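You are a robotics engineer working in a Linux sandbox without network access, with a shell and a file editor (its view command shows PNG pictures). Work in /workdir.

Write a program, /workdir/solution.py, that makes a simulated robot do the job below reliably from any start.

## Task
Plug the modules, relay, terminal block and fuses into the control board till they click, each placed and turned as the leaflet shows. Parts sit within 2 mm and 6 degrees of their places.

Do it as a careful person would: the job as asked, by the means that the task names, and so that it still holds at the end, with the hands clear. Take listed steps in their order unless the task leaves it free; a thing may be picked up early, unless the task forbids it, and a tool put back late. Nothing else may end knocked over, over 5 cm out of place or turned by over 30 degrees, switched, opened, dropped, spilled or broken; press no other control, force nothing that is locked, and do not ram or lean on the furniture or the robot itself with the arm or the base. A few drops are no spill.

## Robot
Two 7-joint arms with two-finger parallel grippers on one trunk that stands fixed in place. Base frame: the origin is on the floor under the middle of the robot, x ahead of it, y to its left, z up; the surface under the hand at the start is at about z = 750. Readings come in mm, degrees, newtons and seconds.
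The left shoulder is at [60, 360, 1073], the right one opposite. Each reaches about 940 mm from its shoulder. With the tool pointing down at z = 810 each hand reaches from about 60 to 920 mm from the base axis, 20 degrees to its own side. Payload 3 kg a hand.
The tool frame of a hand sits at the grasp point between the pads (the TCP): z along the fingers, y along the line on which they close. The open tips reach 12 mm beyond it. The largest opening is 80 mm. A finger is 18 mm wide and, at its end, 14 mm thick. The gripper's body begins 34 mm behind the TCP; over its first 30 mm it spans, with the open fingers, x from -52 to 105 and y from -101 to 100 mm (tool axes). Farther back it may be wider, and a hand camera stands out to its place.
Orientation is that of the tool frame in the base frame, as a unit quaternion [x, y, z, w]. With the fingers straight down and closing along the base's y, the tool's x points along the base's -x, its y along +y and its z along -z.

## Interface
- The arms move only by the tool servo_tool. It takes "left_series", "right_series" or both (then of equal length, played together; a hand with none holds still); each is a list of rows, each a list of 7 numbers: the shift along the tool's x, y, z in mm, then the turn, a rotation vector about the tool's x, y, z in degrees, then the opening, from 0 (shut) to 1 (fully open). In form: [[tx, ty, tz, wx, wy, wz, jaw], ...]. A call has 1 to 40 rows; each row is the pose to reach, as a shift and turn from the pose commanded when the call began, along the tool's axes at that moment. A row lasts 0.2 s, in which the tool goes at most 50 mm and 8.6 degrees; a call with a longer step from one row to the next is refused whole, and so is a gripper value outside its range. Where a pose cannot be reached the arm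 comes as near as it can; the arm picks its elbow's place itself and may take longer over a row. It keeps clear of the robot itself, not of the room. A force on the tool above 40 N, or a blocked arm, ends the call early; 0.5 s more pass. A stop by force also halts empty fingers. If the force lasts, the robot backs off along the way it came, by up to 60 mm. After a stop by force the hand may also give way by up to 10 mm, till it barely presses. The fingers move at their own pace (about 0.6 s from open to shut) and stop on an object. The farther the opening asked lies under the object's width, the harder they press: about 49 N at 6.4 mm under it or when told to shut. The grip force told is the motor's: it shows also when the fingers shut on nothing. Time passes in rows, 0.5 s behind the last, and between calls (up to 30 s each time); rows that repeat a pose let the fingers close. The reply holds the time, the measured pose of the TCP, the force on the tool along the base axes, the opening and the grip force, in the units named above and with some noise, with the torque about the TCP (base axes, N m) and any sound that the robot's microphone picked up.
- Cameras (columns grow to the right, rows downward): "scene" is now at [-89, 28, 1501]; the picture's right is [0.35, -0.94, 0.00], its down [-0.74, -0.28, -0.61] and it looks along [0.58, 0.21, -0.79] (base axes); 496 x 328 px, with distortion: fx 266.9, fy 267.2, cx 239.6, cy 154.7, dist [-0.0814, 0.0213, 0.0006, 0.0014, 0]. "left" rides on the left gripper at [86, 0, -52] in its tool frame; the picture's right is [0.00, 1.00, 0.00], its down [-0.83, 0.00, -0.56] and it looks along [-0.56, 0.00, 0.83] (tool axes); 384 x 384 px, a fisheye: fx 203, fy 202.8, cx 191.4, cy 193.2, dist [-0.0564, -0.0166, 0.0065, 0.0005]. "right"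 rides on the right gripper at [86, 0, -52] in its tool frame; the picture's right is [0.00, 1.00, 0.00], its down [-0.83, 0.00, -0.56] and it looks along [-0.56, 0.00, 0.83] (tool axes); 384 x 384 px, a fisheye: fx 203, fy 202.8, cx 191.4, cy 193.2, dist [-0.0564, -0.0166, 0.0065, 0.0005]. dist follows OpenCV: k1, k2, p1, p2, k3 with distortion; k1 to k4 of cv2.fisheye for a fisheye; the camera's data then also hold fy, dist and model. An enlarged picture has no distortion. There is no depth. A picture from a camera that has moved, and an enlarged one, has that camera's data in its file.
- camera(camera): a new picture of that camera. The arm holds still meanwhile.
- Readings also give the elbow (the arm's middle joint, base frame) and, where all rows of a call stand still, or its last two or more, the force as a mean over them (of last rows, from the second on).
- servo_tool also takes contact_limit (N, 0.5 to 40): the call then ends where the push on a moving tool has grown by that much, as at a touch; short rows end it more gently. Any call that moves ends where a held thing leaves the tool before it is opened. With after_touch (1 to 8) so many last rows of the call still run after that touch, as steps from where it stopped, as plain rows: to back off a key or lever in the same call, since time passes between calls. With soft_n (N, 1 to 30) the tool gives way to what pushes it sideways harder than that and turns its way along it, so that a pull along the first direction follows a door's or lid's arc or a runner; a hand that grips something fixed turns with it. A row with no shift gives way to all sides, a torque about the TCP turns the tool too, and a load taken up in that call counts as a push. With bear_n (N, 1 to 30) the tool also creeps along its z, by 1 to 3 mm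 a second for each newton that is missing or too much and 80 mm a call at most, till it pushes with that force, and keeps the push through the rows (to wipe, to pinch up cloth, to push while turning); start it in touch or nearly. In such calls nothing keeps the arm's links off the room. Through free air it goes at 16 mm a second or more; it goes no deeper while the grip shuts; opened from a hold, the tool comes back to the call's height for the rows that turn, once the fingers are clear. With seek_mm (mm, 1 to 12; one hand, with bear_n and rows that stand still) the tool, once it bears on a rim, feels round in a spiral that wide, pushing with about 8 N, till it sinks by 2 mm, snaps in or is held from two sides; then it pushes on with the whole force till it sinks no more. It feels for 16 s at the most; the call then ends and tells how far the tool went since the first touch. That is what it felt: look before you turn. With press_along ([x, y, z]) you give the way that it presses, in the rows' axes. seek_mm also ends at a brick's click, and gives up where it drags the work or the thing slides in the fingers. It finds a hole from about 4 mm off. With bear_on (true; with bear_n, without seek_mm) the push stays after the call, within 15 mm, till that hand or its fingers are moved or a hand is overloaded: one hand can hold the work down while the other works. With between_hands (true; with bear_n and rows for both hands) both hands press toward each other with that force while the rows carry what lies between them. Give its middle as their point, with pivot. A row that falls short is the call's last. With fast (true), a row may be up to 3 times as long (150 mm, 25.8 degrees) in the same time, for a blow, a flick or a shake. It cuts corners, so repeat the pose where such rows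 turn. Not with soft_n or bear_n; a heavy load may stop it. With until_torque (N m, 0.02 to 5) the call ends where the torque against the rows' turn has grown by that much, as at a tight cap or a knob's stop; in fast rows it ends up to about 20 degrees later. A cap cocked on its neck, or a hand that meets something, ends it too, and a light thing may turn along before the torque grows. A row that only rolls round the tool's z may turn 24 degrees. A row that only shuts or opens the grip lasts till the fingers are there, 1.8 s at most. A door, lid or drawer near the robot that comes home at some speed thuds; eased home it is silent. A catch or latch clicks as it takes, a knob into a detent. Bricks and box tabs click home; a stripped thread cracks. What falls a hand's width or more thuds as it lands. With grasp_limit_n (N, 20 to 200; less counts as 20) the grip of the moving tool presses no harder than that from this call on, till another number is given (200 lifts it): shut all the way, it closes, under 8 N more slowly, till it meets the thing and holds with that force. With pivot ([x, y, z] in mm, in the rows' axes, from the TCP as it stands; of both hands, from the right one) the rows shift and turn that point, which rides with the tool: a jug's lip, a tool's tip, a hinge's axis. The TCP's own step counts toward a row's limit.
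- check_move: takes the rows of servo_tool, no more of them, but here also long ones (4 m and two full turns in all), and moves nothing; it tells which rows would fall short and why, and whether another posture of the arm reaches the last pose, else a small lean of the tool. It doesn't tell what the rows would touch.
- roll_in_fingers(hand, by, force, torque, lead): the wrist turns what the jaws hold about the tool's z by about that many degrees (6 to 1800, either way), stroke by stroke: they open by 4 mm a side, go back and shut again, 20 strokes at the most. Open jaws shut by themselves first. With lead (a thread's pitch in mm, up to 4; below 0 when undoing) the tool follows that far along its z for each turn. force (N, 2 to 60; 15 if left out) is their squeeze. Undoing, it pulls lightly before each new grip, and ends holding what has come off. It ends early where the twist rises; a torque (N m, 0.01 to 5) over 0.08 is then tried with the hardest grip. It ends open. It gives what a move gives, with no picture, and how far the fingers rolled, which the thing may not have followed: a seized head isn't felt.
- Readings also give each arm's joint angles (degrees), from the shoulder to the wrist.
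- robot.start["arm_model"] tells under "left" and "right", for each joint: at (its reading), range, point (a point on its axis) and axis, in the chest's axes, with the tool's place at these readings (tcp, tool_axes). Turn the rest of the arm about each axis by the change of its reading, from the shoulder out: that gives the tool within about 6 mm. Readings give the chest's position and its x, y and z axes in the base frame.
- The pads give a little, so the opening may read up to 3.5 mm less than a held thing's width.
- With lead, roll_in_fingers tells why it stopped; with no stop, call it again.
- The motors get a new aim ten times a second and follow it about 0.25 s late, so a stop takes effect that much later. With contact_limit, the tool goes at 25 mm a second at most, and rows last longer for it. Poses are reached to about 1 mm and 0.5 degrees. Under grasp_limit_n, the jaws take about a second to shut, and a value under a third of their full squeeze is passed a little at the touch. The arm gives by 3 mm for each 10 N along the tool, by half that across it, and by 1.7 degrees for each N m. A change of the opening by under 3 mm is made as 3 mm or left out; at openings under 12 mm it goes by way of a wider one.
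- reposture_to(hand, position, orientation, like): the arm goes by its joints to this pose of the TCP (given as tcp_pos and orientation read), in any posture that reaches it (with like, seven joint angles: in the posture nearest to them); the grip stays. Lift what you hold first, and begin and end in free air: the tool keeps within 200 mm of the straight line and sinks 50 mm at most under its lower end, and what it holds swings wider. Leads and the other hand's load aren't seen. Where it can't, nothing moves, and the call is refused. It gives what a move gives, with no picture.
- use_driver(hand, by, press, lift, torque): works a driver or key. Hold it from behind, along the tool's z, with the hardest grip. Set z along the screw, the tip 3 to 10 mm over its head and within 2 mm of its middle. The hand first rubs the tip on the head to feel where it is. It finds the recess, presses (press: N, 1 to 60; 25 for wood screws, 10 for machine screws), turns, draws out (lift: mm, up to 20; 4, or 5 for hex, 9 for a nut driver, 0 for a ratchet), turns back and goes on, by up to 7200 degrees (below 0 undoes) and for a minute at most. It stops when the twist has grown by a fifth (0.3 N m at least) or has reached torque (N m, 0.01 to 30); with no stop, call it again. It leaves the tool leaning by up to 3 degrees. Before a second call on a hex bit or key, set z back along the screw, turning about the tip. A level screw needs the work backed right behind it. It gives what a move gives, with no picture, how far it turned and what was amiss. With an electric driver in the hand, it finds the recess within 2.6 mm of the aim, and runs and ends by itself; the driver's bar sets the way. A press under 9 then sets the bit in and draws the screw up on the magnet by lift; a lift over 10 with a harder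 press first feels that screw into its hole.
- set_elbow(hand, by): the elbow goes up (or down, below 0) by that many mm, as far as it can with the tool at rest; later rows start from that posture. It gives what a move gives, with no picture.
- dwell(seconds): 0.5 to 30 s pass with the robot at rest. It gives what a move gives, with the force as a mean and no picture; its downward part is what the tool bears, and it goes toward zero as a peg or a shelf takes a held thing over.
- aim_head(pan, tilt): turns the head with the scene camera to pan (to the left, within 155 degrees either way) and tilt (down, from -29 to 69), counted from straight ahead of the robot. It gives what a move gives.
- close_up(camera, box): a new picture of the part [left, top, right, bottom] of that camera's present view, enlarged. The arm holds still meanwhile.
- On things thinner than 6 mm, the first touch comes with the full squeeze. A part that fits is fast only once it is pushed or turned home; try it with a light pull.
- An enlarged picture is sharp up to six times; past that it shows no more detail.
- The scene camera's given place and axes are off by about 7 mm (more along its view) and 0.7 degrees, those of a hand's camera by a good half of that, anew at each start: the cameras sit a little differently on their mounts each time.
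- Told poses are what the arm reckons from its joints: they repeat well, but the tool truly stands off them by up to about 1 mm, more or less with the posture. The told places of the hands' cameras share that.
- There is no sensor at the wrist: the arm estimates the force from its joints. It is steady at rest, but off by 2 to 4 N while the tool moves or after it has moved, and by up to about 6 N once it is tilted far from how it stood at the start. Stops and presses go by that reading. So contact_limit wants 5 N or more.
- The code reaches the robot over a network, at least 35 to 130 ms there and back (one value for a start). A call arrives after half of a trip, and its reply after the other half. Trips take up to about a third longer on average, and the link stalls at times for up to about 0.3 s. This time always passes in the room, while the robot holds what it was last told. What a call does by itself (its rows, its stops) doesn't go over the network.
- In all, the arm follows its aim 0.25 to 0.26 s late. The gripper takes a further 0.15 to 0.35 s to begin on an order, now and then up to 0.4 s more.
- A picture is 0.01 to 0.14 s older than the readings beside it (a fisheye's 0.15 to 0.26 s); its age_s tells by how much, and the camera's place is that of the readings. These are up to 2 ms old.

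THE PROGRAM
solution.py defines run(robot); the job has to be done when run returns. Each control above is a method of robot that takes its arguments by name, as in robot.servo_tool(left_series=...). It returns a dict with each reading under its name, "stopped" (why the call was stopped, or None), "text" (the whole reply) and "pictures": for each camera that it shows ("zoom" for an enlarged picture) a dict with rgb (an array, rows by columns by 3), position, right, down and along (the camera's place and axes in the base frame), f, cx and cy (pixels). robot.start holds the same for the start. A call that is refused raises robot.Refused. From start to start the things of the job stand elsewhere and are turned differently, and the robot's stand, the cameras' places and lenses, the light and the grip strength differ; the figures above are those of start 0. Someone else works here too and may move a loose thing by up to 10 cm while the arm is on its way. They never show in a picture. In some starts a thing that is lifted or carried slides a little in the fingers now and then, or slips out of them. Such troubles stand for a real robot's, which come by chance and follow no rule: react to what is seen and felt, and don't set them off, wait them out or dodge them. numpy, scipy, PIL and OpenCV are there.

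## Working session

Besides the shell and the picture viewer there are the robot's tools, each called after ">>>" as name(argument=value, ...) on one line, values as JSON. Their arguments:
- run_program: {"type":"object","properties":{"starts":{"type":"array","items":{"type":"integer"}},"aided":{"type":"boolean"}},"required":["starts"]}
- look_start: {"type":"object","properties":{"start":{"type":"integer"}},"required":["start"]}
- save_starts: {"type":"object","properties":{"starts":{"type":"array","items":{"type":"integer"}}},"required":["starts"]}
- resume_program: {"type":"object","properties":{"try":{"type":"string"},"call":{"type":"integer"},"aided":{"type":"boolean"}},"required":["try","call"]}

Start 0 reads:
clock: 0.0
left_tcp_pos: [302.9, 470.1, 1105.0]
left_orientation: [0.002, 1.0, 0.0, -0.001]
left_wrist_force: [0.0, 0.0, 0.0]
left_ft_torque: [0.0, 0.0, 0.0]
left_finger_gap: 79.9
left_gripper_force: 0.1
left_joint angles: [-18.9, -55.7, -4.4, 158.8, -3.8, 76.9, -20.7]
left_elbow: [-145.1, 295.9, 1319.1]
right_tcp_pos: [631.7, 35.0, 995.5]
right_orientation: [0.0, 1.0, 0.0, 0.0]
right_wrist_force: [0.0, 0.0, 0.0]
right_ft_torque: [0.0, 0.0, 0.0]
right_finger_gap: 79.9
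right_gripper_force: 0.1
right_joint angles: [31.4, 29.7, 4.0, 87.9, -2.2, 62.5, 35.9]
right_elbow: [252.0, -236.0, 1307.1]
chest position: [-0.1, 0.0, 1073.1]
chest axes: [[1.0, -0.0002, 0.0], [0.0002, 1.0, 0.0], [0.0, 0.0, 1.0]]
head pan, tilt: [20.5, 52.1]
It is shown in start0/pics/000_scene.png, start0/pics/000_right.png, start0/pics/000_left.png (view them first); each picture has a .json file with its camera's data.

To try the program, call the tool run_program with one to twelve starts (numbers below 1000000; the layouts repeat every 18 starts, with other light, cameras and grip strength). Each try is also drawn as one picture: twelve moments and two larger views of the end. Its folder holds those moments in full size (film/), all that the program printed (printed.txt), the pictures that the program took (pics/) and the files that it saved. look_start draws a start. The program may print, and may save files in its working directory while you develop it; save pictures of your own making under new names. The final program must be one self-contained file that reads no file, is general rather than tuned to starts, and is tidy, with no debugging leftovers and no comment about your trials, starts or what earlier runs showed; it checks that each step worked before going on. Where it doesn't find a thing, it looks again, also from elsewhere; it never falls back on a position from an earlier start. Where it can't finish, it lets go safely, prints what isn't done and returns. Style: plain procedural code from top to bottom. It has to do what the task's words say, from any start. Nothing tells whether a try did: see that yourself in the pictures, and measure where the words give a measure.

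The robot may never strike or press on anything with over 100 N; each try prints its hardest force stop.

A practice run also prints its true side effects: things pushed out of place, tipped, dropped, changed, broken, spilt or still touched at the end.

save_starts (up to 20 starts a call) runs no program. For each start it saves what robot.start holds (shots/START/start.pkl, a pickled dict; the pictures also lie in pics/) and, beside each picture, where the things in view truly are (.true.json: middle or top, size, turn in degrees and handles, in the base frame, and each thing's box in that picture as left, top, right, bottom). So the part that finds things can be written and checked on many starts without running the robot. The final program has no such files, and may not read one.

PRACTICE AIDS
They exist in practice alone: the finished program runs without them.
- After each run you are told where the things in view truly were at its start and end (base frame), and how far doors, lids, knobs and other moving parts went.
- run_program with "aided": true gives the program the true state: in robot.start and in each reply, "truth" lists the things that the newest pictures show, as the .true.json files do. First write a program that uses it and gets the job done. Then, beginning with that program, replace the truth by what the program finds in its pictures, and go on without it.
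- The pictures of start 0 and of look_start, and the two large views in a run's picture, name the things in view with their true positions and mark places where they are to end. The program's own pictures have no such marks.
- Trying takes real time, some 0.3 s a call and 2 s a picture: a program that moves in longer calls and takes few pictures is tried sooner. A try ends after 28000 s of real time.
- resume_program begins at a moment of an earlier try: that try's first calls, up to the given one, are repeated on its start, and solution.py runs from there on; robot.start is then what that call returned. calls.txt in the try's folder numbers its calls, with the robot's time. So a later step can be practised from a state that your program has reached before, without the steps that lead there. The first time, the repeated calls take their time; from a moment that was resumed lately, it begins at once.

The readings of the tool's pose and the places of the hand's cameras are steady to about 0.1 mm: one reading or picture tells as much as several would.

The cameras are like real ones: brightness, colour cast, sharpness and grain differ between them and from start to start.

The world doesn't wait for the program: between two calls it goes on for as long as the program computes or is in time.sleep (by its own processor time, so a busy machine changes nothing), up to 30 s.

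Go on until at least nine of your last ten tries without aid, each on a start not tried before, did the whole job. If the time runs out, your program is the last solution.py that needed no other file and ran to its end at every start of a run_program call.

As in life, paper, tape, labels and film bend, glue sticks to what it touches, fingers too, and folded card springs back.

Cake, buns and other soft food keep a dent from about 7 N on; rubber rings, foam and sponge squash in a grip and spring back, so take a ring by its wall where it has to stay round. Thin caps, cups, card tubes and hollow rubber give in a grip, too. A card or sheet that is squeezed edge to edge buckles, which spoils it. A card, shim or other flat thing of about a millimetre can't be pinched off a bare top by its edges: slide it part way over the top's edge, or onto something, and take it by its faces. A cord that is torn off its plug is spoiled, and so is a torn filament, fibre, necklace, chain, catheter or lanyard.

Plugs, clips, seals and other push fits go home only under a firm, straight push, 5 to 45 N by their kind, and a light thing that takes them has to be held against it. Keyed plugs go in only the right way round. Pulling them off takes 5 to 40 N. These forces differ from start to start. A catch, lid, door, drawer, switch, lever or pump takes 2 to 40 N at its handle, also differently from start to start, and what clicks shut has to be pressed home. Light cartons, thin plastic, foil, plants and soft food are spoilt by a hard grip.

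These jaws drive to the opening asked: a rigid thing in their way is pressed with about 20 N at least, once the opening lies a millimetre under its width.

```bash
cd /workdir; ls -laR . | head -50; cat start0/pics/*.json; nproc; free -g; python3 -c "import cv2, scipy, numpy; print(cv2.__version__, scipy.__version__, numpy.__version__)"
```

```text
.:
total 16
drwxr-xr-x  4 agent agent 4096 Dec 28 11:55 .
drwxr-xr-x 22 root  root  4096 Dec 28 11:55 ..
drwxr-xr-x  2 agent agent 4096 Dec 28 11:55 pics
drwxr-xr-x  3 agent agent 4096 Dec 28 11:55 start0

./pics:
total 8
drwxr-xr-x 2 agent agent 4096 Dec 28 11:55 .
drwxr-xr-x 4 agent agent 4096 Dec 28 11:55 ..

./start0:
total 12
drwxr-xr-x 3 agent agent 4096 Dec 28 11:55 .
drwxr-xr-x 4 agent agent 4096 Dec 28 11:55 ..
drwxr-xr-x 2 agent agent 4096 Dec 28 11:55 pics

./start0/pics:
total 680
drwxr-xr-x 2 agent agent   4096 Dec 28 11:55 .
drwxr-xr-x 3 agent agent   4096 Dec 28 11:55 ..
-rw-r--r-- 1 agent agent    271 Jan  1  1970 000_left.json
-rw-r--r-- 1 agent agent 202049 Jan  1  1970 000_left.png
-rw-r--r-- 1 agent agent    269 Jan  1  1970 000_right.json
-rw-r--r-- 1 agent agent 187713 Jan  1  1970 000_right.png
-rw-r--r-- 1 agent agent    271 Jan  1  1970 000_scene.json
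-rw-r--r-- 1 agent agent 282586 Jan  1  1970 000_scene.png
{"position": [216.4, 470.2, 1156.8], "right": [0.0025, 1.0, 0.0005], "down": [0.8274, -0.0023, 0.5616], "along": [0.5616, -0.0009, -0.8274], "f": 203.0, "cx": 191.4, "cy": 193.2, "fy": 202.8, "dist": [-0.0564, -0.0166, 0.0065, 0.0005], "model": "fisheye", "age_s": 0.192}{"position": [545.4, 34.5, 1048.1], "right": [0.0002, 1.0, 0.0005], "down": [0.8264, -0.0004, 0.5631], "along": [0.5631, 0.0002, -0.8264], "f": 203.0, "cx": 191.4, "cy": 193.2, "fy": 202.8, "dist": [-0.0564, -0.0166, 0.0065, 0.0005], "model": "fisheye", "age_s": 0.228}{"position": [-89.0, 28.0, 1501.0], "right": [0.3495, -0.9369, 0.0], "down": [-0.7388, -0.2756, -0.615], "along": [0.5762, 0.215, -0.7886], "f": 266.9, "cx": 239.6, "cy": 154.7, "fy": 267.2, "dist": [-0.0814, 0.0213, 0.0006, 0.0014, 0], "model": "radial", "age_s": 0.076}2
               total        used        free      shared  buff/cache   available
Mem:               3           0           3           0           0           3
Swap:              0           0           0
4.12.0 1.16.1 2.3.5
```

View /workdir/start0/pics/000_scene.png

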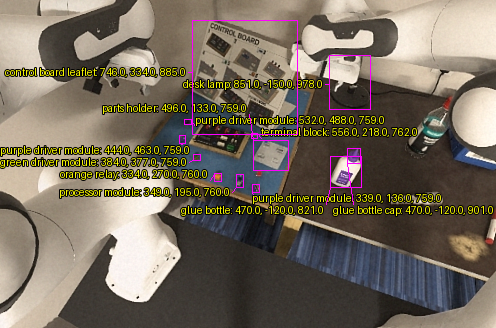

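View /workdir/start0/pics/000_right.png

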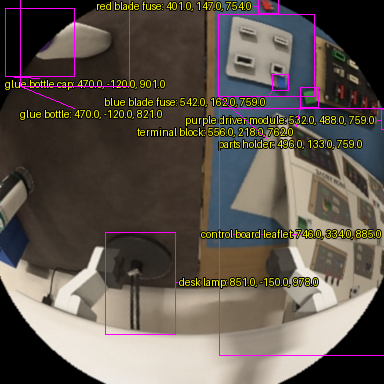

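View /workdir/start0/pics/000_left.png

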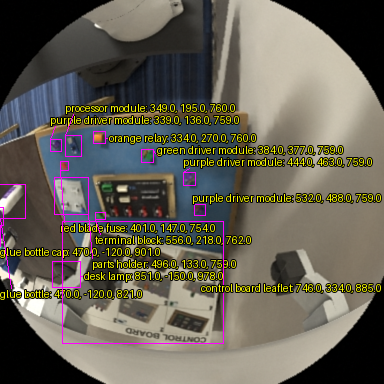

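>>> save_starts(starts=[0,1,2,3,4,5,6,7,8,9,10,11,12,13,14,15,16,17])

```text
shots/0: start.pkl, pics/000_scene.true.json, pics/000_right.true.json, pics/000_left.true.json
shots/1: start.pkl, pics/000_scene.true.json, pics/000_right.true.json, pics/000_left.true.json
shots/2: start.pkl, pics/000_scene.true.json, pics/000_right.true.json, pics/000_left.true.json
shots/3: start.pkl, pics/000_scene.true.json, pics/000_right.true.json, pics/000_left.true.json
shots/4: start.pkl, pics/000_scene.true.json, pics/000_right.true.json, pics/000_left.true.json
shots/5: start.pkl, pics/000_scene.true.json, pics/000_right.true.json, pics/000_left.true.json
shots/6: start.pkl, pics/000_scene.true.json, pics/000_right.true.json, pics/000_left.true.json
shots/7: start.pkl, pics/000_scene.true.json, pics/000_right.true.json, pics/000_left.true.json
shots/8: start.pkl, pics/000_scene.true.json, pics/000_right.true.json, pics/000_left.true.json
shots/9: start.pkl, pics/000_scene.true.json, pics/000_right.true.json, pics/000_left.true.json
shots/10: start.pkl, pics/000_scene.true.json, pics/000_right.true.json, pics/000_left.true.json
shots/11: start.pkl, pics/000_scene.true.json, pics/000_right.true.json, pics/000_left.true.json
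shots/12: start.pkl, pics/000_scene.true.json, pics/000_right.true.json, pics/000_left.true.json
shots/13: start.pkl, pics/000_scene.true.json, pics/000_right.true.json, pics/000_left.true.json
shots/14: start.pkl, pics/000_scene.true.json, pics/000_right.true.json, pics/000_left.true.json
shots/15: start.pkl, pics/000_scene.true.json, pics/000_right.true.json, pics/000_left.true.json
shots/16: start.pkl, pics/000_scene.true.json, pics/000_right.true.json, pics/000_left.true.json
shots/17: start.pkl, pics/000_scene.true.json, pics/000_right.true.json, pics/000_left.true.json
```

>>> look_start(start=1)

```text
clock: 0.0
left_tcp_pos: [422.7, 351.8, 1098.8]
left_orientation: [-0.001, 1.0, 0.001, 0.001]
left_wrist_force: [0.0, 0.0, 0.0]
left_ft_torque: [0.0, 0.0, 0.0]
left_finger_gap: 80.2
left_gripper_force: 0.2
left_joint angles: [1.6, -34.5, -0.2, 147.6, -0.2, 66.9, 1.7]
left_elbow: [-50.9, 363.0, 1380.0]
right_tcp_pos: [664.0, -49.0, 1046.1]
right_orientation: [0.0, 1.0, 0.0, 0.0]
right_wrist_force: [0.0, 0.0, 0.0]
right_ft_torque: [0.0, 0.0, 0.0]
right_finger_gap: 80.2
right_gripper_force: 0.0
right_joint angles: [22.6, 24.5, 5.7, 88.5, -2.5, 67.2, 28.7]
right_elbow: [247.0, -274.1, 1327.1]
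chest position: [-0.0, 0.1, 1073.1]
chest axes: [[1.0, 0.0, 0.0], [0.0, 1.0, 0.0], [0.0, 0.0, 1.0]]
head pan, tilt: [15.7, 45.7]
pictures: runs/002_start1/pics/000_scene.png, runs/002_start1/pics/000_right.png, runs/002_start1/pics/000_left.png
```

```bash
cd /workdir; ls -R shots/0 runs; cat shots/0/pics/000_scene.true.json; echo; cat shots/0/pics/000_left.true.json; echo; python3 -c "
import pickle
d=pickle.load(open('shots/0/start.pkl','rb'))
for k,v in d.items():
    if k=='pictures':
        for c,p in v.items():
            print(c,{kk:(vv if kk!='rgb' else vv.shape) for kk,vv in p.items()})
    else: print(k,repr(v))
"
```

```text
runs:
002_start1

runs/002_start1:
pics

runs/002_start1/pics:
000_left.json
000_left.png
000_right.json
000_right.png
000_scene.json
000_scene.png

shots/0:
pics
start.pkl

shots/0/pics:
000_left.json
000_left.png
000_left.true.json
000_right.json
000_right.png
000_right.true.json
000_scene.json
000_scene.png
000_scene.true.json
{"time_s": 0.0, "things": [{"name": "purple driver module", "centre": [532.0, 488.0, 759.0], "size": [15.0, 20.0, 22.0], "yaw": 51.0, "tilt": 100, "foot_top_z": [750.0, 769.0], "box": [184, 119, 191, 124]}, {"name": "purple driver module", "centre": [444.0, 463.0, 759.0], "size": [15.0, 20.0, 22.0], "yaw": -137.0, "tilt": 100, "foot_top_z": [750.0, 769.0], "box": [179, 135, 185, 143]}, {"name": "purple driver module", "centre": [339.0, 136.0, 759.0], "size": [15.0, 20.0, 22.0], "yaw": 132.0, "tilt": 100, "foot_top_z": [750.0, 769.0], "box": [252, 184, 259, 192]}, {"name": "green driver module", "centre": [384.0, 377.0, 759.0], "size": [15.0, 20.0, 22.0], "yaw": 56.0, "tilt": 100, "foot_top_z": [750.0, 769.0], "box": [193, 154, 200, 160]}, {"name": "processor module", "centre": [349.0, 195.0, 760.0], "size": [46.0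, 18.0, 16.0], "yaw": 10.0, "tilt": 0, "foot_top_z": [752.0, 768.0], "box": [236, 174, 243, 187]}, {"name": "red blade fuse", "centre": [401.0, 147.0, 754.0], "size": [19.0, 5.0, 19.0], "yaw": 13.0, "tilt": 87, "foot_top_z": [751.0, 757.0]}, {"name": "blue blade fuse", "centre": [542.0, 162.0, 759.0], "size": [19.0, 5.0, 19.0], "yaw": -171.0, "tilt": 87, "foot_top_z": [756.0, 762.0]}, {"name": "orange relay", "centre": [334.0, 270.0, 760.0], "size": [19.0, 15.0, 21.0], "yaw": 79.0, "tilt": 90, "foot_top_z": [752.0, 767.0], "box": [214, 173, 221, 181]}, {"name": "terminal block", "centre": [556.0, 218.0, 762.0], "size": [21.0, 13.0, 20.0], "yaw": -66.0, "tilt": 95, "foot_top_z": [752.0, 771.0], "box": [251, 133, 257, 138]}, {"name": "glue bottle cap", "centre": [470.0, -120.0, 901.0], "size": [30.0, 30.0, 47.0], "yaw": -90.0, "tilt": 0, "foot_top_z": [878.0, 925.0], "box": [347, 148, 360, 163]}, {"name": "glue bottle", "centre": [470.0, -120.0, 821.0], "size": [66.0, 42.0, 142.0], "yaw": -90.0, "tilt": 0, "foot_top_z": [750.0, 892.0], "box": [330, 156, 361, 187]}, {"name": "parts holder", "centre": [496.0, 133.0, 759.0], "size": [96.0, 104.0, 14.0], "yaw": -96.0, "tilt": 0, "foot_top_z": [752.0, 765.0], "box": [253, 140, 288, 170]}, {"name": "desk lamp", "centre": [851.0, -150.0, 978.0], "size": [170.0, 374.0, 456.0], "yaw": -60.0, "tilt": 0, "foot_top_z": [750.0, 1206.0], "box": [329, 55, 370, 109]}, {"name": "control board leaflet", "centre": [746.0, 334.0, 885.0], "size": [420.0, 193.0, 265.0], "yaw": -107.0, "tilt": 0, "foot_top_z": [752.0, 1017.0], "box": [192, 20, 297, 134]}]}
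{"time_s": 0.0, "things": [{"name": "purple driver module", "centre": [532.0, 488.0, 759.0], "size": [15.0, 20.0, 22.0], "yaw": 51.0, "tilt": 100, "foot_top_z": [750.0, 769.0], "box": [194, 204, 205, 215]}, {"name": "purple driver module", "centre": [444.0, 463.0, 759.0], "size": [15.0, 20.0, 22.0], "yaw": -137.0, "tilt": 100, "foot_top_z": [750.0, 769.0], "box": [183, 172, 195, 185]}, {"name": "purple driver module", "centre": [339.0, 136.0, 759.0], "size": [15.0, 20.0, 22.0], "yaw": 132.0, "tilt": 100, "foot_top_z": [750.0, 769.0], "box": [50, 139, 61, 151]}, {"name": "green driver module", "centre": [384.0, 377.0, 759.0], "size": [15.0, 20.0, 22.0], "yaw": 56.0, "tilt": 100, "foot_top_z": [750.0, 769.0], "box": [141, 149, 153, 162]}, {"name": "processor module", "centre": [349.0, 195.0, 760.0], "size": [46.0, 18.0, 16.0], "yaw": 10.0, "tilt": 0, "foot_top_z": [752.0, 768.0], "box": [65, 135, 81, 156]}, {"name": "red blade fuse", "centre": [401.0, 147.0, 754.0], "size": [19.0, 5.0, 19.0], "yaw": 13.0, "tilt": 87, "foot_top_z": [751.0, 757.0], "box": [60, 161, 68, 170]}, {"name": "blue blade fuse", "centre": [542.0, 162.0, 759.0], "size": [19.0, 5.0, 19.0], "yaw": -171.0, "tilt": 87, "foot_top_z": [756.0, 762.0]}, {"name": "orange relay", "centre": [334.0, 270.0, 760.0], "size": [19.0, 15.0, 21.0], "yaw": 79.0, "tilt": 90, "foot_top_z": [752.0, 767.0], "box": [93, 131, 105, 143]}, {"name": "terminal block", "centre": [556.0, 218.0, 762.0], "size": [21.0, 13.0, 20.0], "yaw": -66.0, "tilt": 95, "foot_top_z": [752.0, 771.0], "box": [95, 212, 105, 219]}, {"name": "glue bottle cap", "centre": [470.0, -120.0, 901.0], "size": [30.0, 30.0, 47.0], "yaw": -90.0, "tilt": 0, "foot_top_z": [878.0, 925.0], "box": [-9, 207, 3, 225]}, {"name": "glue bottle", "centre": [470.0, -120.0, 821.0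], "size": [66.0, 42.0, 142.0], "yaw": -90.0, "tilt": 0, "foot_top_z": [750.0, 892.0], "box": [-3, 184, 25, 218]}, {"name": "parts holder", "centre": [496.0, 133.0, 759.0], "size": [96.0, 104.0, 14.0], "yaw": -96.0, "tilt": 0, "foot_top_z": [752.0, 765.0], "box": [54, 177, 88, 214]}, {"name": "desk lamp", "centre": [851.0, -150.0, 978.0], "size": [170.0, 374.0, 456.0], "yaw": -60.0, "tilt": 0, "foot_top_z": [750.0, 1206.0], "box": [52, 261, 80, 287]}, {"name": "control board leaflet", "centre": [746.0, 334.0, 885.0], "size": [420.0, 193.0, 265.0], "yaw": -107.0, "tilt": 0, "foot_top_z": [752.0, 1017.0], "box": [62, 221, 223, 343]}]}
stopped None
text 'clock: 0.0\nleft_tcp_pos: [302.9, 470.1, 1105.0]\nleft_orientation: [0.002, 1.0, 0.0, -0.001]\nleft_wrist_force: [0.0, 0.0, 0.0]\nleft_ft_torque: [0.0, 0.0, 0.0]\nleft_finger_gap: 79.9\nleft_gripper_force: 0.1\nleft_joint angles: [-18.9, -55.7, -4.4, 158.8, -3.8, 76.9, -20.7]\nleft_elbow: [-145.1, 295.9, 1319.1]\nright_tcp_pos: [631.7, 35.0, 995.5]\nright_orientation: [0.0, 1.0, 0.0, 0.0]\nright_wrist_force: [0.0, 0.0, 0.0]\nright_ft_torque: [0.0, 0.0, 0.0]\nright_finger_gap: 79.9\nright_gripper_force: 0.1\nright_joint angles: [31.4, 29.7, 4.0, 87.9, -2.2, 62.5, 35.9]\nright_elbow: [252.0, -236.0, 1307.1]\nchest position: [-0.1, 0.0, 1073.1]\nchest axes: [[1.0, -0.0002, 0.0], [0.0002, 1.0, 0.0], [0.0, 0.0, 1.0]]\nhead pan, tilt: [20.5, 52.1]'
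clock 0.0
left_tcp_pos [302.9, 470.1, 1105.0]
left_orientation [0.002, 1.0, 0.0, -0.001]
left_wrist_force [0.0, 0.0, 0.0]
left_ft_torque [0.0, 0.0, 0.0]
left_finger_gap 79.9
left_gripper_force 0.1
left_joint angles [-18.9, -55.7, -4.4, 158.8, -3.8, 76.9, -20.7]
left_elbow [-145.1, 295.9, 1319.1]
right_tcp_pos [631.7, 35.0, 995.5]
right_orientation [0.0, 1.0, 0.0, 0.0]
right_wrist_force [0.0, 0.0, 0.0]
right_ft_torque [0.0, 0.0, 0.0]
right_finger_gap 79.9
right_gripper_force 0.1
right_joint angles [31.4, 29.7, 4.0, 87.9, -2.2, 62.5, 35.9]
right_elbow [252.0, -236.0, 1307.1]
chest position [-0.1, 0.0, 1073.1]
chest axes [[1.0, -0.0002, 0.0], [0.0002, 1.0, 0.0], [0.0, 0.0, 1.0]]
head pan, tilt [20.5, 52.1]
scene {'position': array([ -89.,   28., 1501.]), 'right': array([ 0.3495, -0.9369,  0.    ]), 'down': array([-0.7388, -0.2756, -0.615 ]), 'along': array([ 0.5762,  0.215 , -0.7886]), 'f': 266.9, 'cx': 239.6, 'cy': 154.7, 'fy': 267.2, 'dist': array([-0.0814,  0.0213,  0.0006,  0.0014,  0.    ]), 'model': 'radial', 'age_s': 0.076, 'rgb': (328, 496, 3)}
right {'position': array([ 545.4,   34.5, 1048.1]), 'right': array([2.e-04, 1.e+00, 5.e-04]), 'down': array([ 8.264e-01, -4.000e-04,  5.631e-01]), 'along': array([ 5.631e-01,  2.000e-04, -8.264e-01]), 'f': 203.0, 'cx': 191.4, 'cy': 193.2, 'fy': 202.8, 'dist': array([-0.0564, -0.0166,  0.0065,  0.0005]), 'model': 'fisheye', 'age_s': 0.228, 'rgb': (384, 384, 3)}
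left {'position': array([ 216.4,  470.2, 1156.8]), 'right': array([2.5e-03, 1.0e+00, 5.0e-04]), 'down': array([ 0.8274, -0.0023,  0.5616]), 'along': array([ 0.5616, -0.0009, -0.8274]), 'f': 203.0, 'cx': 191.4, 'cy': 193.2, 'fy': 202.8, 'dist': array([-0.0564, -0.0166,  0.0065,  0.0005]), 'model': 'fisheye', 'age_s': 0.192, 'rgb': (384, 384, 3)}
arm_model {'left': {'at': [-18.91, -55.67, -4.4, 158.77, -3.8, 76.9, -20.69], 'range': [[-164.0, 164.0], [-99.0, 99.0], [-164.0, 164.0], [6.0, 174.0], [-164.0, 164.0], [-33.0, 179.0], [-209.0, 119.0]], 'point': [[60.0, 360.0, 0.0], [60.0, 360.0, 0.0], [-186.9, 275.4, 178.2], [-145.0, 296.4, 246.1], [220.8, 439.3, 238.9], [220.8, 439.3, 238.9], [303.0, 470.2, 131.8]], 'axis': [[0.0, 0.0, -1.0], [-0.3241, 0.946, 0.0], [0.7812, 0.2677, -0.564], [-0.3641, 0.9292, -0.0634], [-0.9118, -0.3418, 0.2275], [-0.3508, 0.9365, 0.0011], [0.0013, -0.0007, 1.0]], 'slides': [False, False, False, False, False, False, False], 'tcp': [302.9, 470.3, 31.8], 'tool_axes': [[-1.0, 0.0027, 0.0013], [0.0027, 1.0, 0.0007], [-0.0013, 0.0007, -1.0]]}, 'right': {'at': [31.38, 29.72, 4.05, 87.85, -2.24, 62.48, 35.94], 'range': [[-164.0, 164.0], [-99.0, 99.0], [-164.0, 164.0], [6.0, 174.0], [-164.0, 164.0], [-33.0, 179.0], [-209.0, 119.0]], 'point': [[60.0, -360.0, 0.0], [60.0, -360.0, 0.0], [193.8, -278.4, 274.4], [251.7, -236.3, 233.6], [560.3, -16.7, 129.5], [560.3, -16.7, 129.5], [631.6, 35.0, 22.5]], 'axis': [[0.0, 0.0, 1.0], [-0.5206, 0.8538, 0.0], [0.4233, 0.2581, 0.8684], [-0.5717, 0.8197, 0.035], [0.7183, 0.5206, -0.4616], [-0.5867, 0.8098, 0.0003], [0.0003, 0.0006, -1.0]], 'slides': [False, False, False, False, False, False, False], 'tcp': [631.6, 35.1, -77.5], 'tool_axes': [[-1.0, 0.0003, -0.0003], [0.0003, 1.0, 0.0006], [0.0003, 0.0006, -1.0]]}}
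```

```bash
cd /workdir; mkdir -p tmp; cat > tmp/mont.py <<'E'
import sys, cv2, numpy as np
def mont(files, out, cols=3, scale=1.0):
    ims=[cv2.imread(f) if isinstance(f,str) else f for f in files]
    ims=[cv2.resize(i,None,fx=scale,fy=scale,interpolation=cv2.INTER_CUBIC if scale>1 else cv2.INTER_AREA) for i in ims]
    h=max(i.shape[0] for i in ims); w=max(i.shape[1] for i in ims)
    rows=(len(ims)+cols-1)//cols
    M=np.zeros((rows*h,cols*w,3),np.uint8)
    for k,i in enumerate(ims):
        M[k//cols*h:k//cols*h+i.shape[0],k%cols*w:k%cols*w+i.shape[1]]=i
    cv2.imwrite(out,M)
if __name__=='__main__':
    mont(sys.argv[4:],sys.argv[1],int(sys.argv[2]),float(sys.argv[3]))
E
python3 tmp/mont.py tmp/a.png 3 1 shots/{0,1,2,3,4,5,6,7,8}/pics/000_scene.png
python3 tmp/mont.py tmp/b.png 3 1 shots/{9,10,11,12,13,14,15,16,17}/pics/000_scene.png
python3 - <<'E'
import json,pickle
for s in range(18):
    T={}
    for c in ['scene','left','right']:
        for t in json.load(open(f'/workdir/shots/{s}/pics/000_{c}.true.json'))['things']:
            T[(t['name'],tuple(t['centre']))]=t
    d=pickle.load(open(f'/workdir/shots/{s}/start.pkl','rb'))
    print('---',s,d['left_tcp_pos'],d['right_tcp_pos'],d['head pan, tilt'],d['chest position'])
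    if s<6:
      for t in T.values():
        print('  ',t['name'],t['centre'],t['size'],t['yaw'],t['tilt'],t['foot_top_z'])
E
```

```text
--- 0 [302.9, 470.1, 1105.0] [631.7, 35.0, 995.5] [20.5, 52.1] [-0.1, 0.0, 1073.1]
   purple driver module [532.0, 488.0, 759.0] [15.0, 20.0, 22.0] 51.0 100 [750.0, 769.0]
   purple driver module [444.0, 463.0, 759.0] [15.0, 20.0, 22.0] -137.0 100 [750.0, 769.0]
   purple driver module [339.0, 136.0, 759.0] [15.0, 20.0, 22.0] 132.0 100 [750.0, 769.0]
   green driver module [384.0, 377.0, 759.0] [15.0, 20.0, 22.0] 56.0 100 [750.0, 769.0]
   processor module [349.0, 195.0, 760.0] [46.0, 18.0, 16.0] 10.0 0 [752.0, 768.0]
   red blade fuse [401.0, 147.0, 754.0] [19.0, 5.0, 19.0] 13.0 87 [751.0, 757.0]
   blue blade fuse [542.0, 162.0, 759.0] [19.0, 5.0, 19.0] -171.0 87 [756.0, 762.0]
   orange relay [334.0, 270.0, 760.0] [19.0, 15.0, 21.0] 79.0 90 [752.0, 767.0]
   terminal block [556.0, 218.0, 762.0] [21.0, 13.0, 20.0] -66.0 95 [752.0, 771.0]
   glue bottle cap [470.0, -120.0, 901.0] [30.0, 30.0, 47.0] -90.0 0 [878.0, 925.0]
   glue bottle [470.0, -120.0, 821.0] [66.0, 42.0, 142.0] -90.0 0 [750.0, 892.0]
   parts holder [496.0, 133.0, 759.0] [96.0, 104.0, 14.0] -96.0 0 [752.0, 765.0]
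   desk lamp [851.0, -150.0, 978.0] [170.0, 374.0, 456.0] -60.0 0 [750.0, 1206.0]
   control board leaflet [746.0, 334.0, 885.0] [420.0, 193.0, 265.0] -107.0 0 [752.0, 1017.0]
--- 1 [422.7, 351.8, 1098.8] [664.0, -49.0, 1046.1] [15.7, 45.7] [-0.0, 0.1, 1073.1]
   purple driver module [601.0, 395.0, 759.0] [15.0, 20.0, 22.0] -22.0 100 [750.0, 769.0]
   purple driver module [519.0, 494.0, 759.0] [15.0, 20.0, 22.0] 93.0 100 [750.0, 769.0]
   purple driver module [527.0, 37.0, 759.0] [15.0, 20.0, 22.0] -86.0 100 [750.0, 769.0]
   green driver module [776.0, 72.0, 759.0] [15.0, 20.0, 22.0] -172.0 100 [750.0, 769.0]
   processor module [535.0, 160.0, 760.0] [46.0, 18.0, 16.0] 92.0 0 [752.0, 768.0]
   red blade fuse [547.0, 395.0, 754.0] [19.0, 5.0, 19.0] 175.0 87 [751.0, 757.0]
   blue blade fuse [711.0, 176.0, 760.0] [19.0, 5.0, 19.0] -154.0 53 [749.0, 772.0]
   orange relay [578.0, 79.0, 760.0] [19.0, 15.0, 21.0] 167.0 90 [752.0, 767.0]
   terminal block [588.0, 271.0, 758.0] [21.0, 13.0, 20.0] -119.0 90 [752.0, 765.0]
   glue bottle cap [670.0, -170.0, 901.0] [30.0, 30.0, 47.0] -90.0 0 [878.0, 925.0]
   glue bottle [670.0, -170.0, 821.0] [66.0, 42.0, 142.0] -90.0 0 [750.0, 892.0]
   parts holder [687.0, 90.0, 759.0] [96.0, 104.0, 14.0] -90.0 0 [752.0, 765.0]
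--- 2 [539.7, 416.4, 1090.6] [484.7, 5.2, 1052.6] [10.5, 46.0] [0.2, 0.2, 1072.9]
   purple driver module [571.0, 405.0, 759.0] [15.0, 20.0, 22.0] 178.0 100 [750.0, 769.0]
   purple driver module [603.0, 249.0, 759.0] [15.0, 20.0, 22.0] -54.0 100 [750.0, 769.0]
   purple driver module [619.0, 353.0, 759.0] [15.0, 20.0, 22.0] -163.0 100 [750.0, 769.0]
   green driver module [587.0, 175.0, 759.0] [15.0, 20.0, 22.0] -42.0 100 [750.0, 769.0]
   processor module [610.0, 101.0, 760.0] [46.0, 18.0, 16.0] -118.0 0 [752.0, 768.0]
   red blade fuse [566.0, 337.0, 754.0] [19.0, 5.0, 19.0] 7.0 87 [751.0, 757.0]
   blue blade fuse [632.0, 198.0, 762.0] [19.0, 5.0, 19.0] -60.0 108 [755.0, 769.0]
   orange relay [542.0, 258.0, 760.0] [19.0, 15.0, 21.0] 27.0 90 [752.0, 767.0]
   terminal block [733.0, 51.0, 763.0] [21.0, 13.0, 20.0] -150.0 90 [757.0, 770.0]
   glue bottle cap [670.0, -170.0, 901.0] [30.0, 30.0, 47.0] -90.0 0 [878.0, 925.0]
   glue bottle [670.0, -170.0, 821.0] [66.0, 42.0, 142.0] -90.0 0 [750.0, 892.0]
   parts holder [750.0, 86.0, 759.0] [96.0, 104.0, 14.0] -109.0 0 [752.0, 765.0]
--- 3 [365.8, 400.8, 1038.3] [552.0, 107.7, 1053.8] [25.5, 47.5] [-0.0, 0.0, 1072.9]
   purple driver module [429.0, 479.0, 759.0] [15.0, 20.0, 22.0] -101.0 100 [750.0, 769.0]
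   purple driver module [424.0, 308.0, 759.0] [15.0, 20.0, 22.0] 2.0 100 [750.0, 769.0]
   purple driver module [675.0, 403.0, 759.0] [15.0, 20.0, 22.0] -100.0 100 [750.0, 769.0]
   green driver module [672.0, 320.0, 759.0] [15.0, 20.0, 22.0] 19.0 100 [750.0, 769.0]
   processor module [447.0, 212.0, 760.0] [46.0, 18.0, 16.0] -2.0 0 [752.0, 768.0]
   red blade fuse [481.0, 260.0, 754.0] [19.0, 5.0, 19.0] -58.0 87 [751.0, 757.0]
   blue blade fuse [684.0, 249.0, 754.0] [19.0, 5.0, 19.0] 14.0 87 [751.0, 757.0]
   orange relay [517.0, 234.0, 760.0] [19.0, 15.0, 21.0] 170.0 90 [752.0, 767.0]
   terminal block [468.0, 385.0, 758.0] [21.0, 13.0, 20.0] -43.0 90 [752.0, 765.0]
   glue bottle cap [570.0, -20.0, 901.0] [30.0, 30.0, 47.0] -90.0 0 [878.0, 925.0]
   glue bottle [570.0, -20.0, 821.0] [66.0, 42.0, 142.0] -90.0 0 [750.0, 892.0]
   parts holder [587.0, 240.0, 759.0] [96.0, 104.0, 14.0] -90.0 0 [752.0, 765.0]
--- 4 [330.3, 478.6, 1095.7] [407.5, 50.0, 1069.1] [27.6, 52.3] [-0.0, -0.1, 1073.1]
   purple driver module [407.0, 190.0, 759.0] [15.0, 20.0, 22.0] 77.0 100 [750.0, 769.0]
   purple driver module [589.0, 449.0, 759.0] [15.0, 20.0, 22.0] -172.0 100 [750.0, 769.0]
   purple driver module [385.0, 91.0, 759.0] [15.0, 20.0, 22.0] -105.0 100 [750.0, 769.0]
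   green driver module [445.0, 97.0, 759.0] [15.0, 20.0, 22.0] -104.0 100 [750.0, 769.0]
   processor module [457.0, 380.0, 760.0] [46.0, 18.0, 16.0] 47.0 0 [752.0, 768.0]
   red blade fuse [386.0, 249.0, 754.0] [19.0, 5.0, 19.0] 48.0 87 [751.0, 757.0]
   blue blade fuse [403.0, 306.0, 754.0] [19.0, 5.0, 19.0] -74.0 87 [751.0, 757.0]
   orange relay [448.0, 147.0, 760.0] [19.0, 15.0, 21.0] -88.0 90 [752.0, 767.0]
   terminal block [624.0, 142.0, 758.0] [21.0, 13.0, 20.0] 30.0 90 [752.0, 765.0]
   glue bottle cap [520.0, -120.0, 901.0] [30.0, 30.0, 47.0] -90.0 0 [878.0, 925.0]
   glue bottle [520.0, -120.0, 821.0] [66.0, 42.0, 142.0] -90.0 0 [750.0, 892.0]
   parts holder [537.0, 140.0, 759.0] [96.0, 104.0, 14.0] -90.0 0 [752.0, 765.0]
--- 5 [377.1, 374.1, 1019.8] [523.7, 16.7, 1097.9] [17.0, 46.6] [0.1, -0.1, 1072.9]
   purple driver module [654.0, 403.0, 759.0] [15.0, 20.0, 22.0] 106.0 100 [750.0, 769.0]
   purple driver module [533.0, 135.0, 759.0] [15.0, 20.0, 22.0] -86.0 100 [750.0, 769.0]
   purple driver module [509.0, 260.0, 759.0] [15.0, 20.0, 22.0] 73.0 100 [750.0, 769.0]
   green driver module [564.0, 438.0, 759.0] [15.0, 20.0, 22.0] 54.0 100 [750.0, 769.0]
   processor module [534.0, 75.0, 760.0] [46.0, 18.0, 16.0] 67.0 0 [752.0, 768.0]
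   red blade fuse [555.0, 387.0, 754.0] [19.0, 5.0, 19.0] -63.0 87 [751.0, 757.0]
   blue blade fuse [644.0, 176.0, 759.0] [19.0, 5.0, 19.0] 1.0 121 [752.0, 766.0]
   orange relay [743.0, 66.0, 760.0] [19.0, 15.0, 21.0] 90.0 90 [752.0, 767.0]
   terminal block [717.0, 118.0, 758.0] [21.0, 13.0, 20.0] 59.0 90 [752.0, 765.0]
   glue bottle cap [620.0, -170.0, 901.0] [30.0, 30.0, 47.0] -90.0 0 [878.0, 925.0]
   glue bottle [620.0, -170.0, 821.0] [66.0, 42.0, 142.0] -90.0 0 [750.0, 892.0]
   parts holder [637.0, 90.0, 759.0] [96.0, 104.0, 14.0] -90.0 0 [752.0, 765.0]
--- 6 [303.6, 470.0, 1104.1] [485.0, 12.4, 1001.0] [17.6, 50.6] [0.0, -0.0, 1073.0]
--- 7 [361.8, 403.6, 1068.1] [640.5, -32.5, 1101.0] [15.3, 48.2] [-0.0, 0.0, 1073.1]
--- 8 [392.2, 441.5, 1068.9] [629.4, 30.1, 1034.7] [26.9, 53.7] [0.1, -0.0, 1073.0]
--- 9 [392.9, 483.7, 1077.3] [484.6, 19.3, 1073.0] [28.2, 50.0] [-0.0, 0.1, 1073.0]
--- 10 [412.0, 423.1, 1022.2] [554.4, 25.4, 1045.2] [22.2, 46.4] [-0.1, -0.1, 1073.1]
--- 11 [328.8, 435.8, 1056.5] [485.0, 12.3, 1032.9] [22.7, 49.1] [0.1, 0.0, 1072.9]
--- 12 [348.0, 438.2, 1084.5] [476.6, 89.8, 998.1] [26.3, 53.0] [0.2, -0.1, 1073.3]
--- 13 [382.1, 523.5, 1011.0] [483.5, 48.2, 1024.3] [29.9, 51.4] [-0.1, -0.1, 1073.0]
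--- 14 [338.6, 445.9, 1081.9] [485.2, -2.7, 1038.3] [27.7, 48.3] [0.1, -0.0, 1073.0]
--- 15 [399.6, 540.0, 1046.1] [482.1, 54.0, 1029.8] [25.3, 53.1] [-0.0, -0.1, 1072.9]
--- 16 [348.6, 438.0, 1047.2] [481.5, 63.6, 1044.2] [20.0, 52.0] [0.0, 0.2, 1073.0]
--- 17 [401.1, 500.6, 1007.2] [478.7, 80.0, 1049.1] [33.9, 50.5] [-0.1, 0.0, 1073.0]
```

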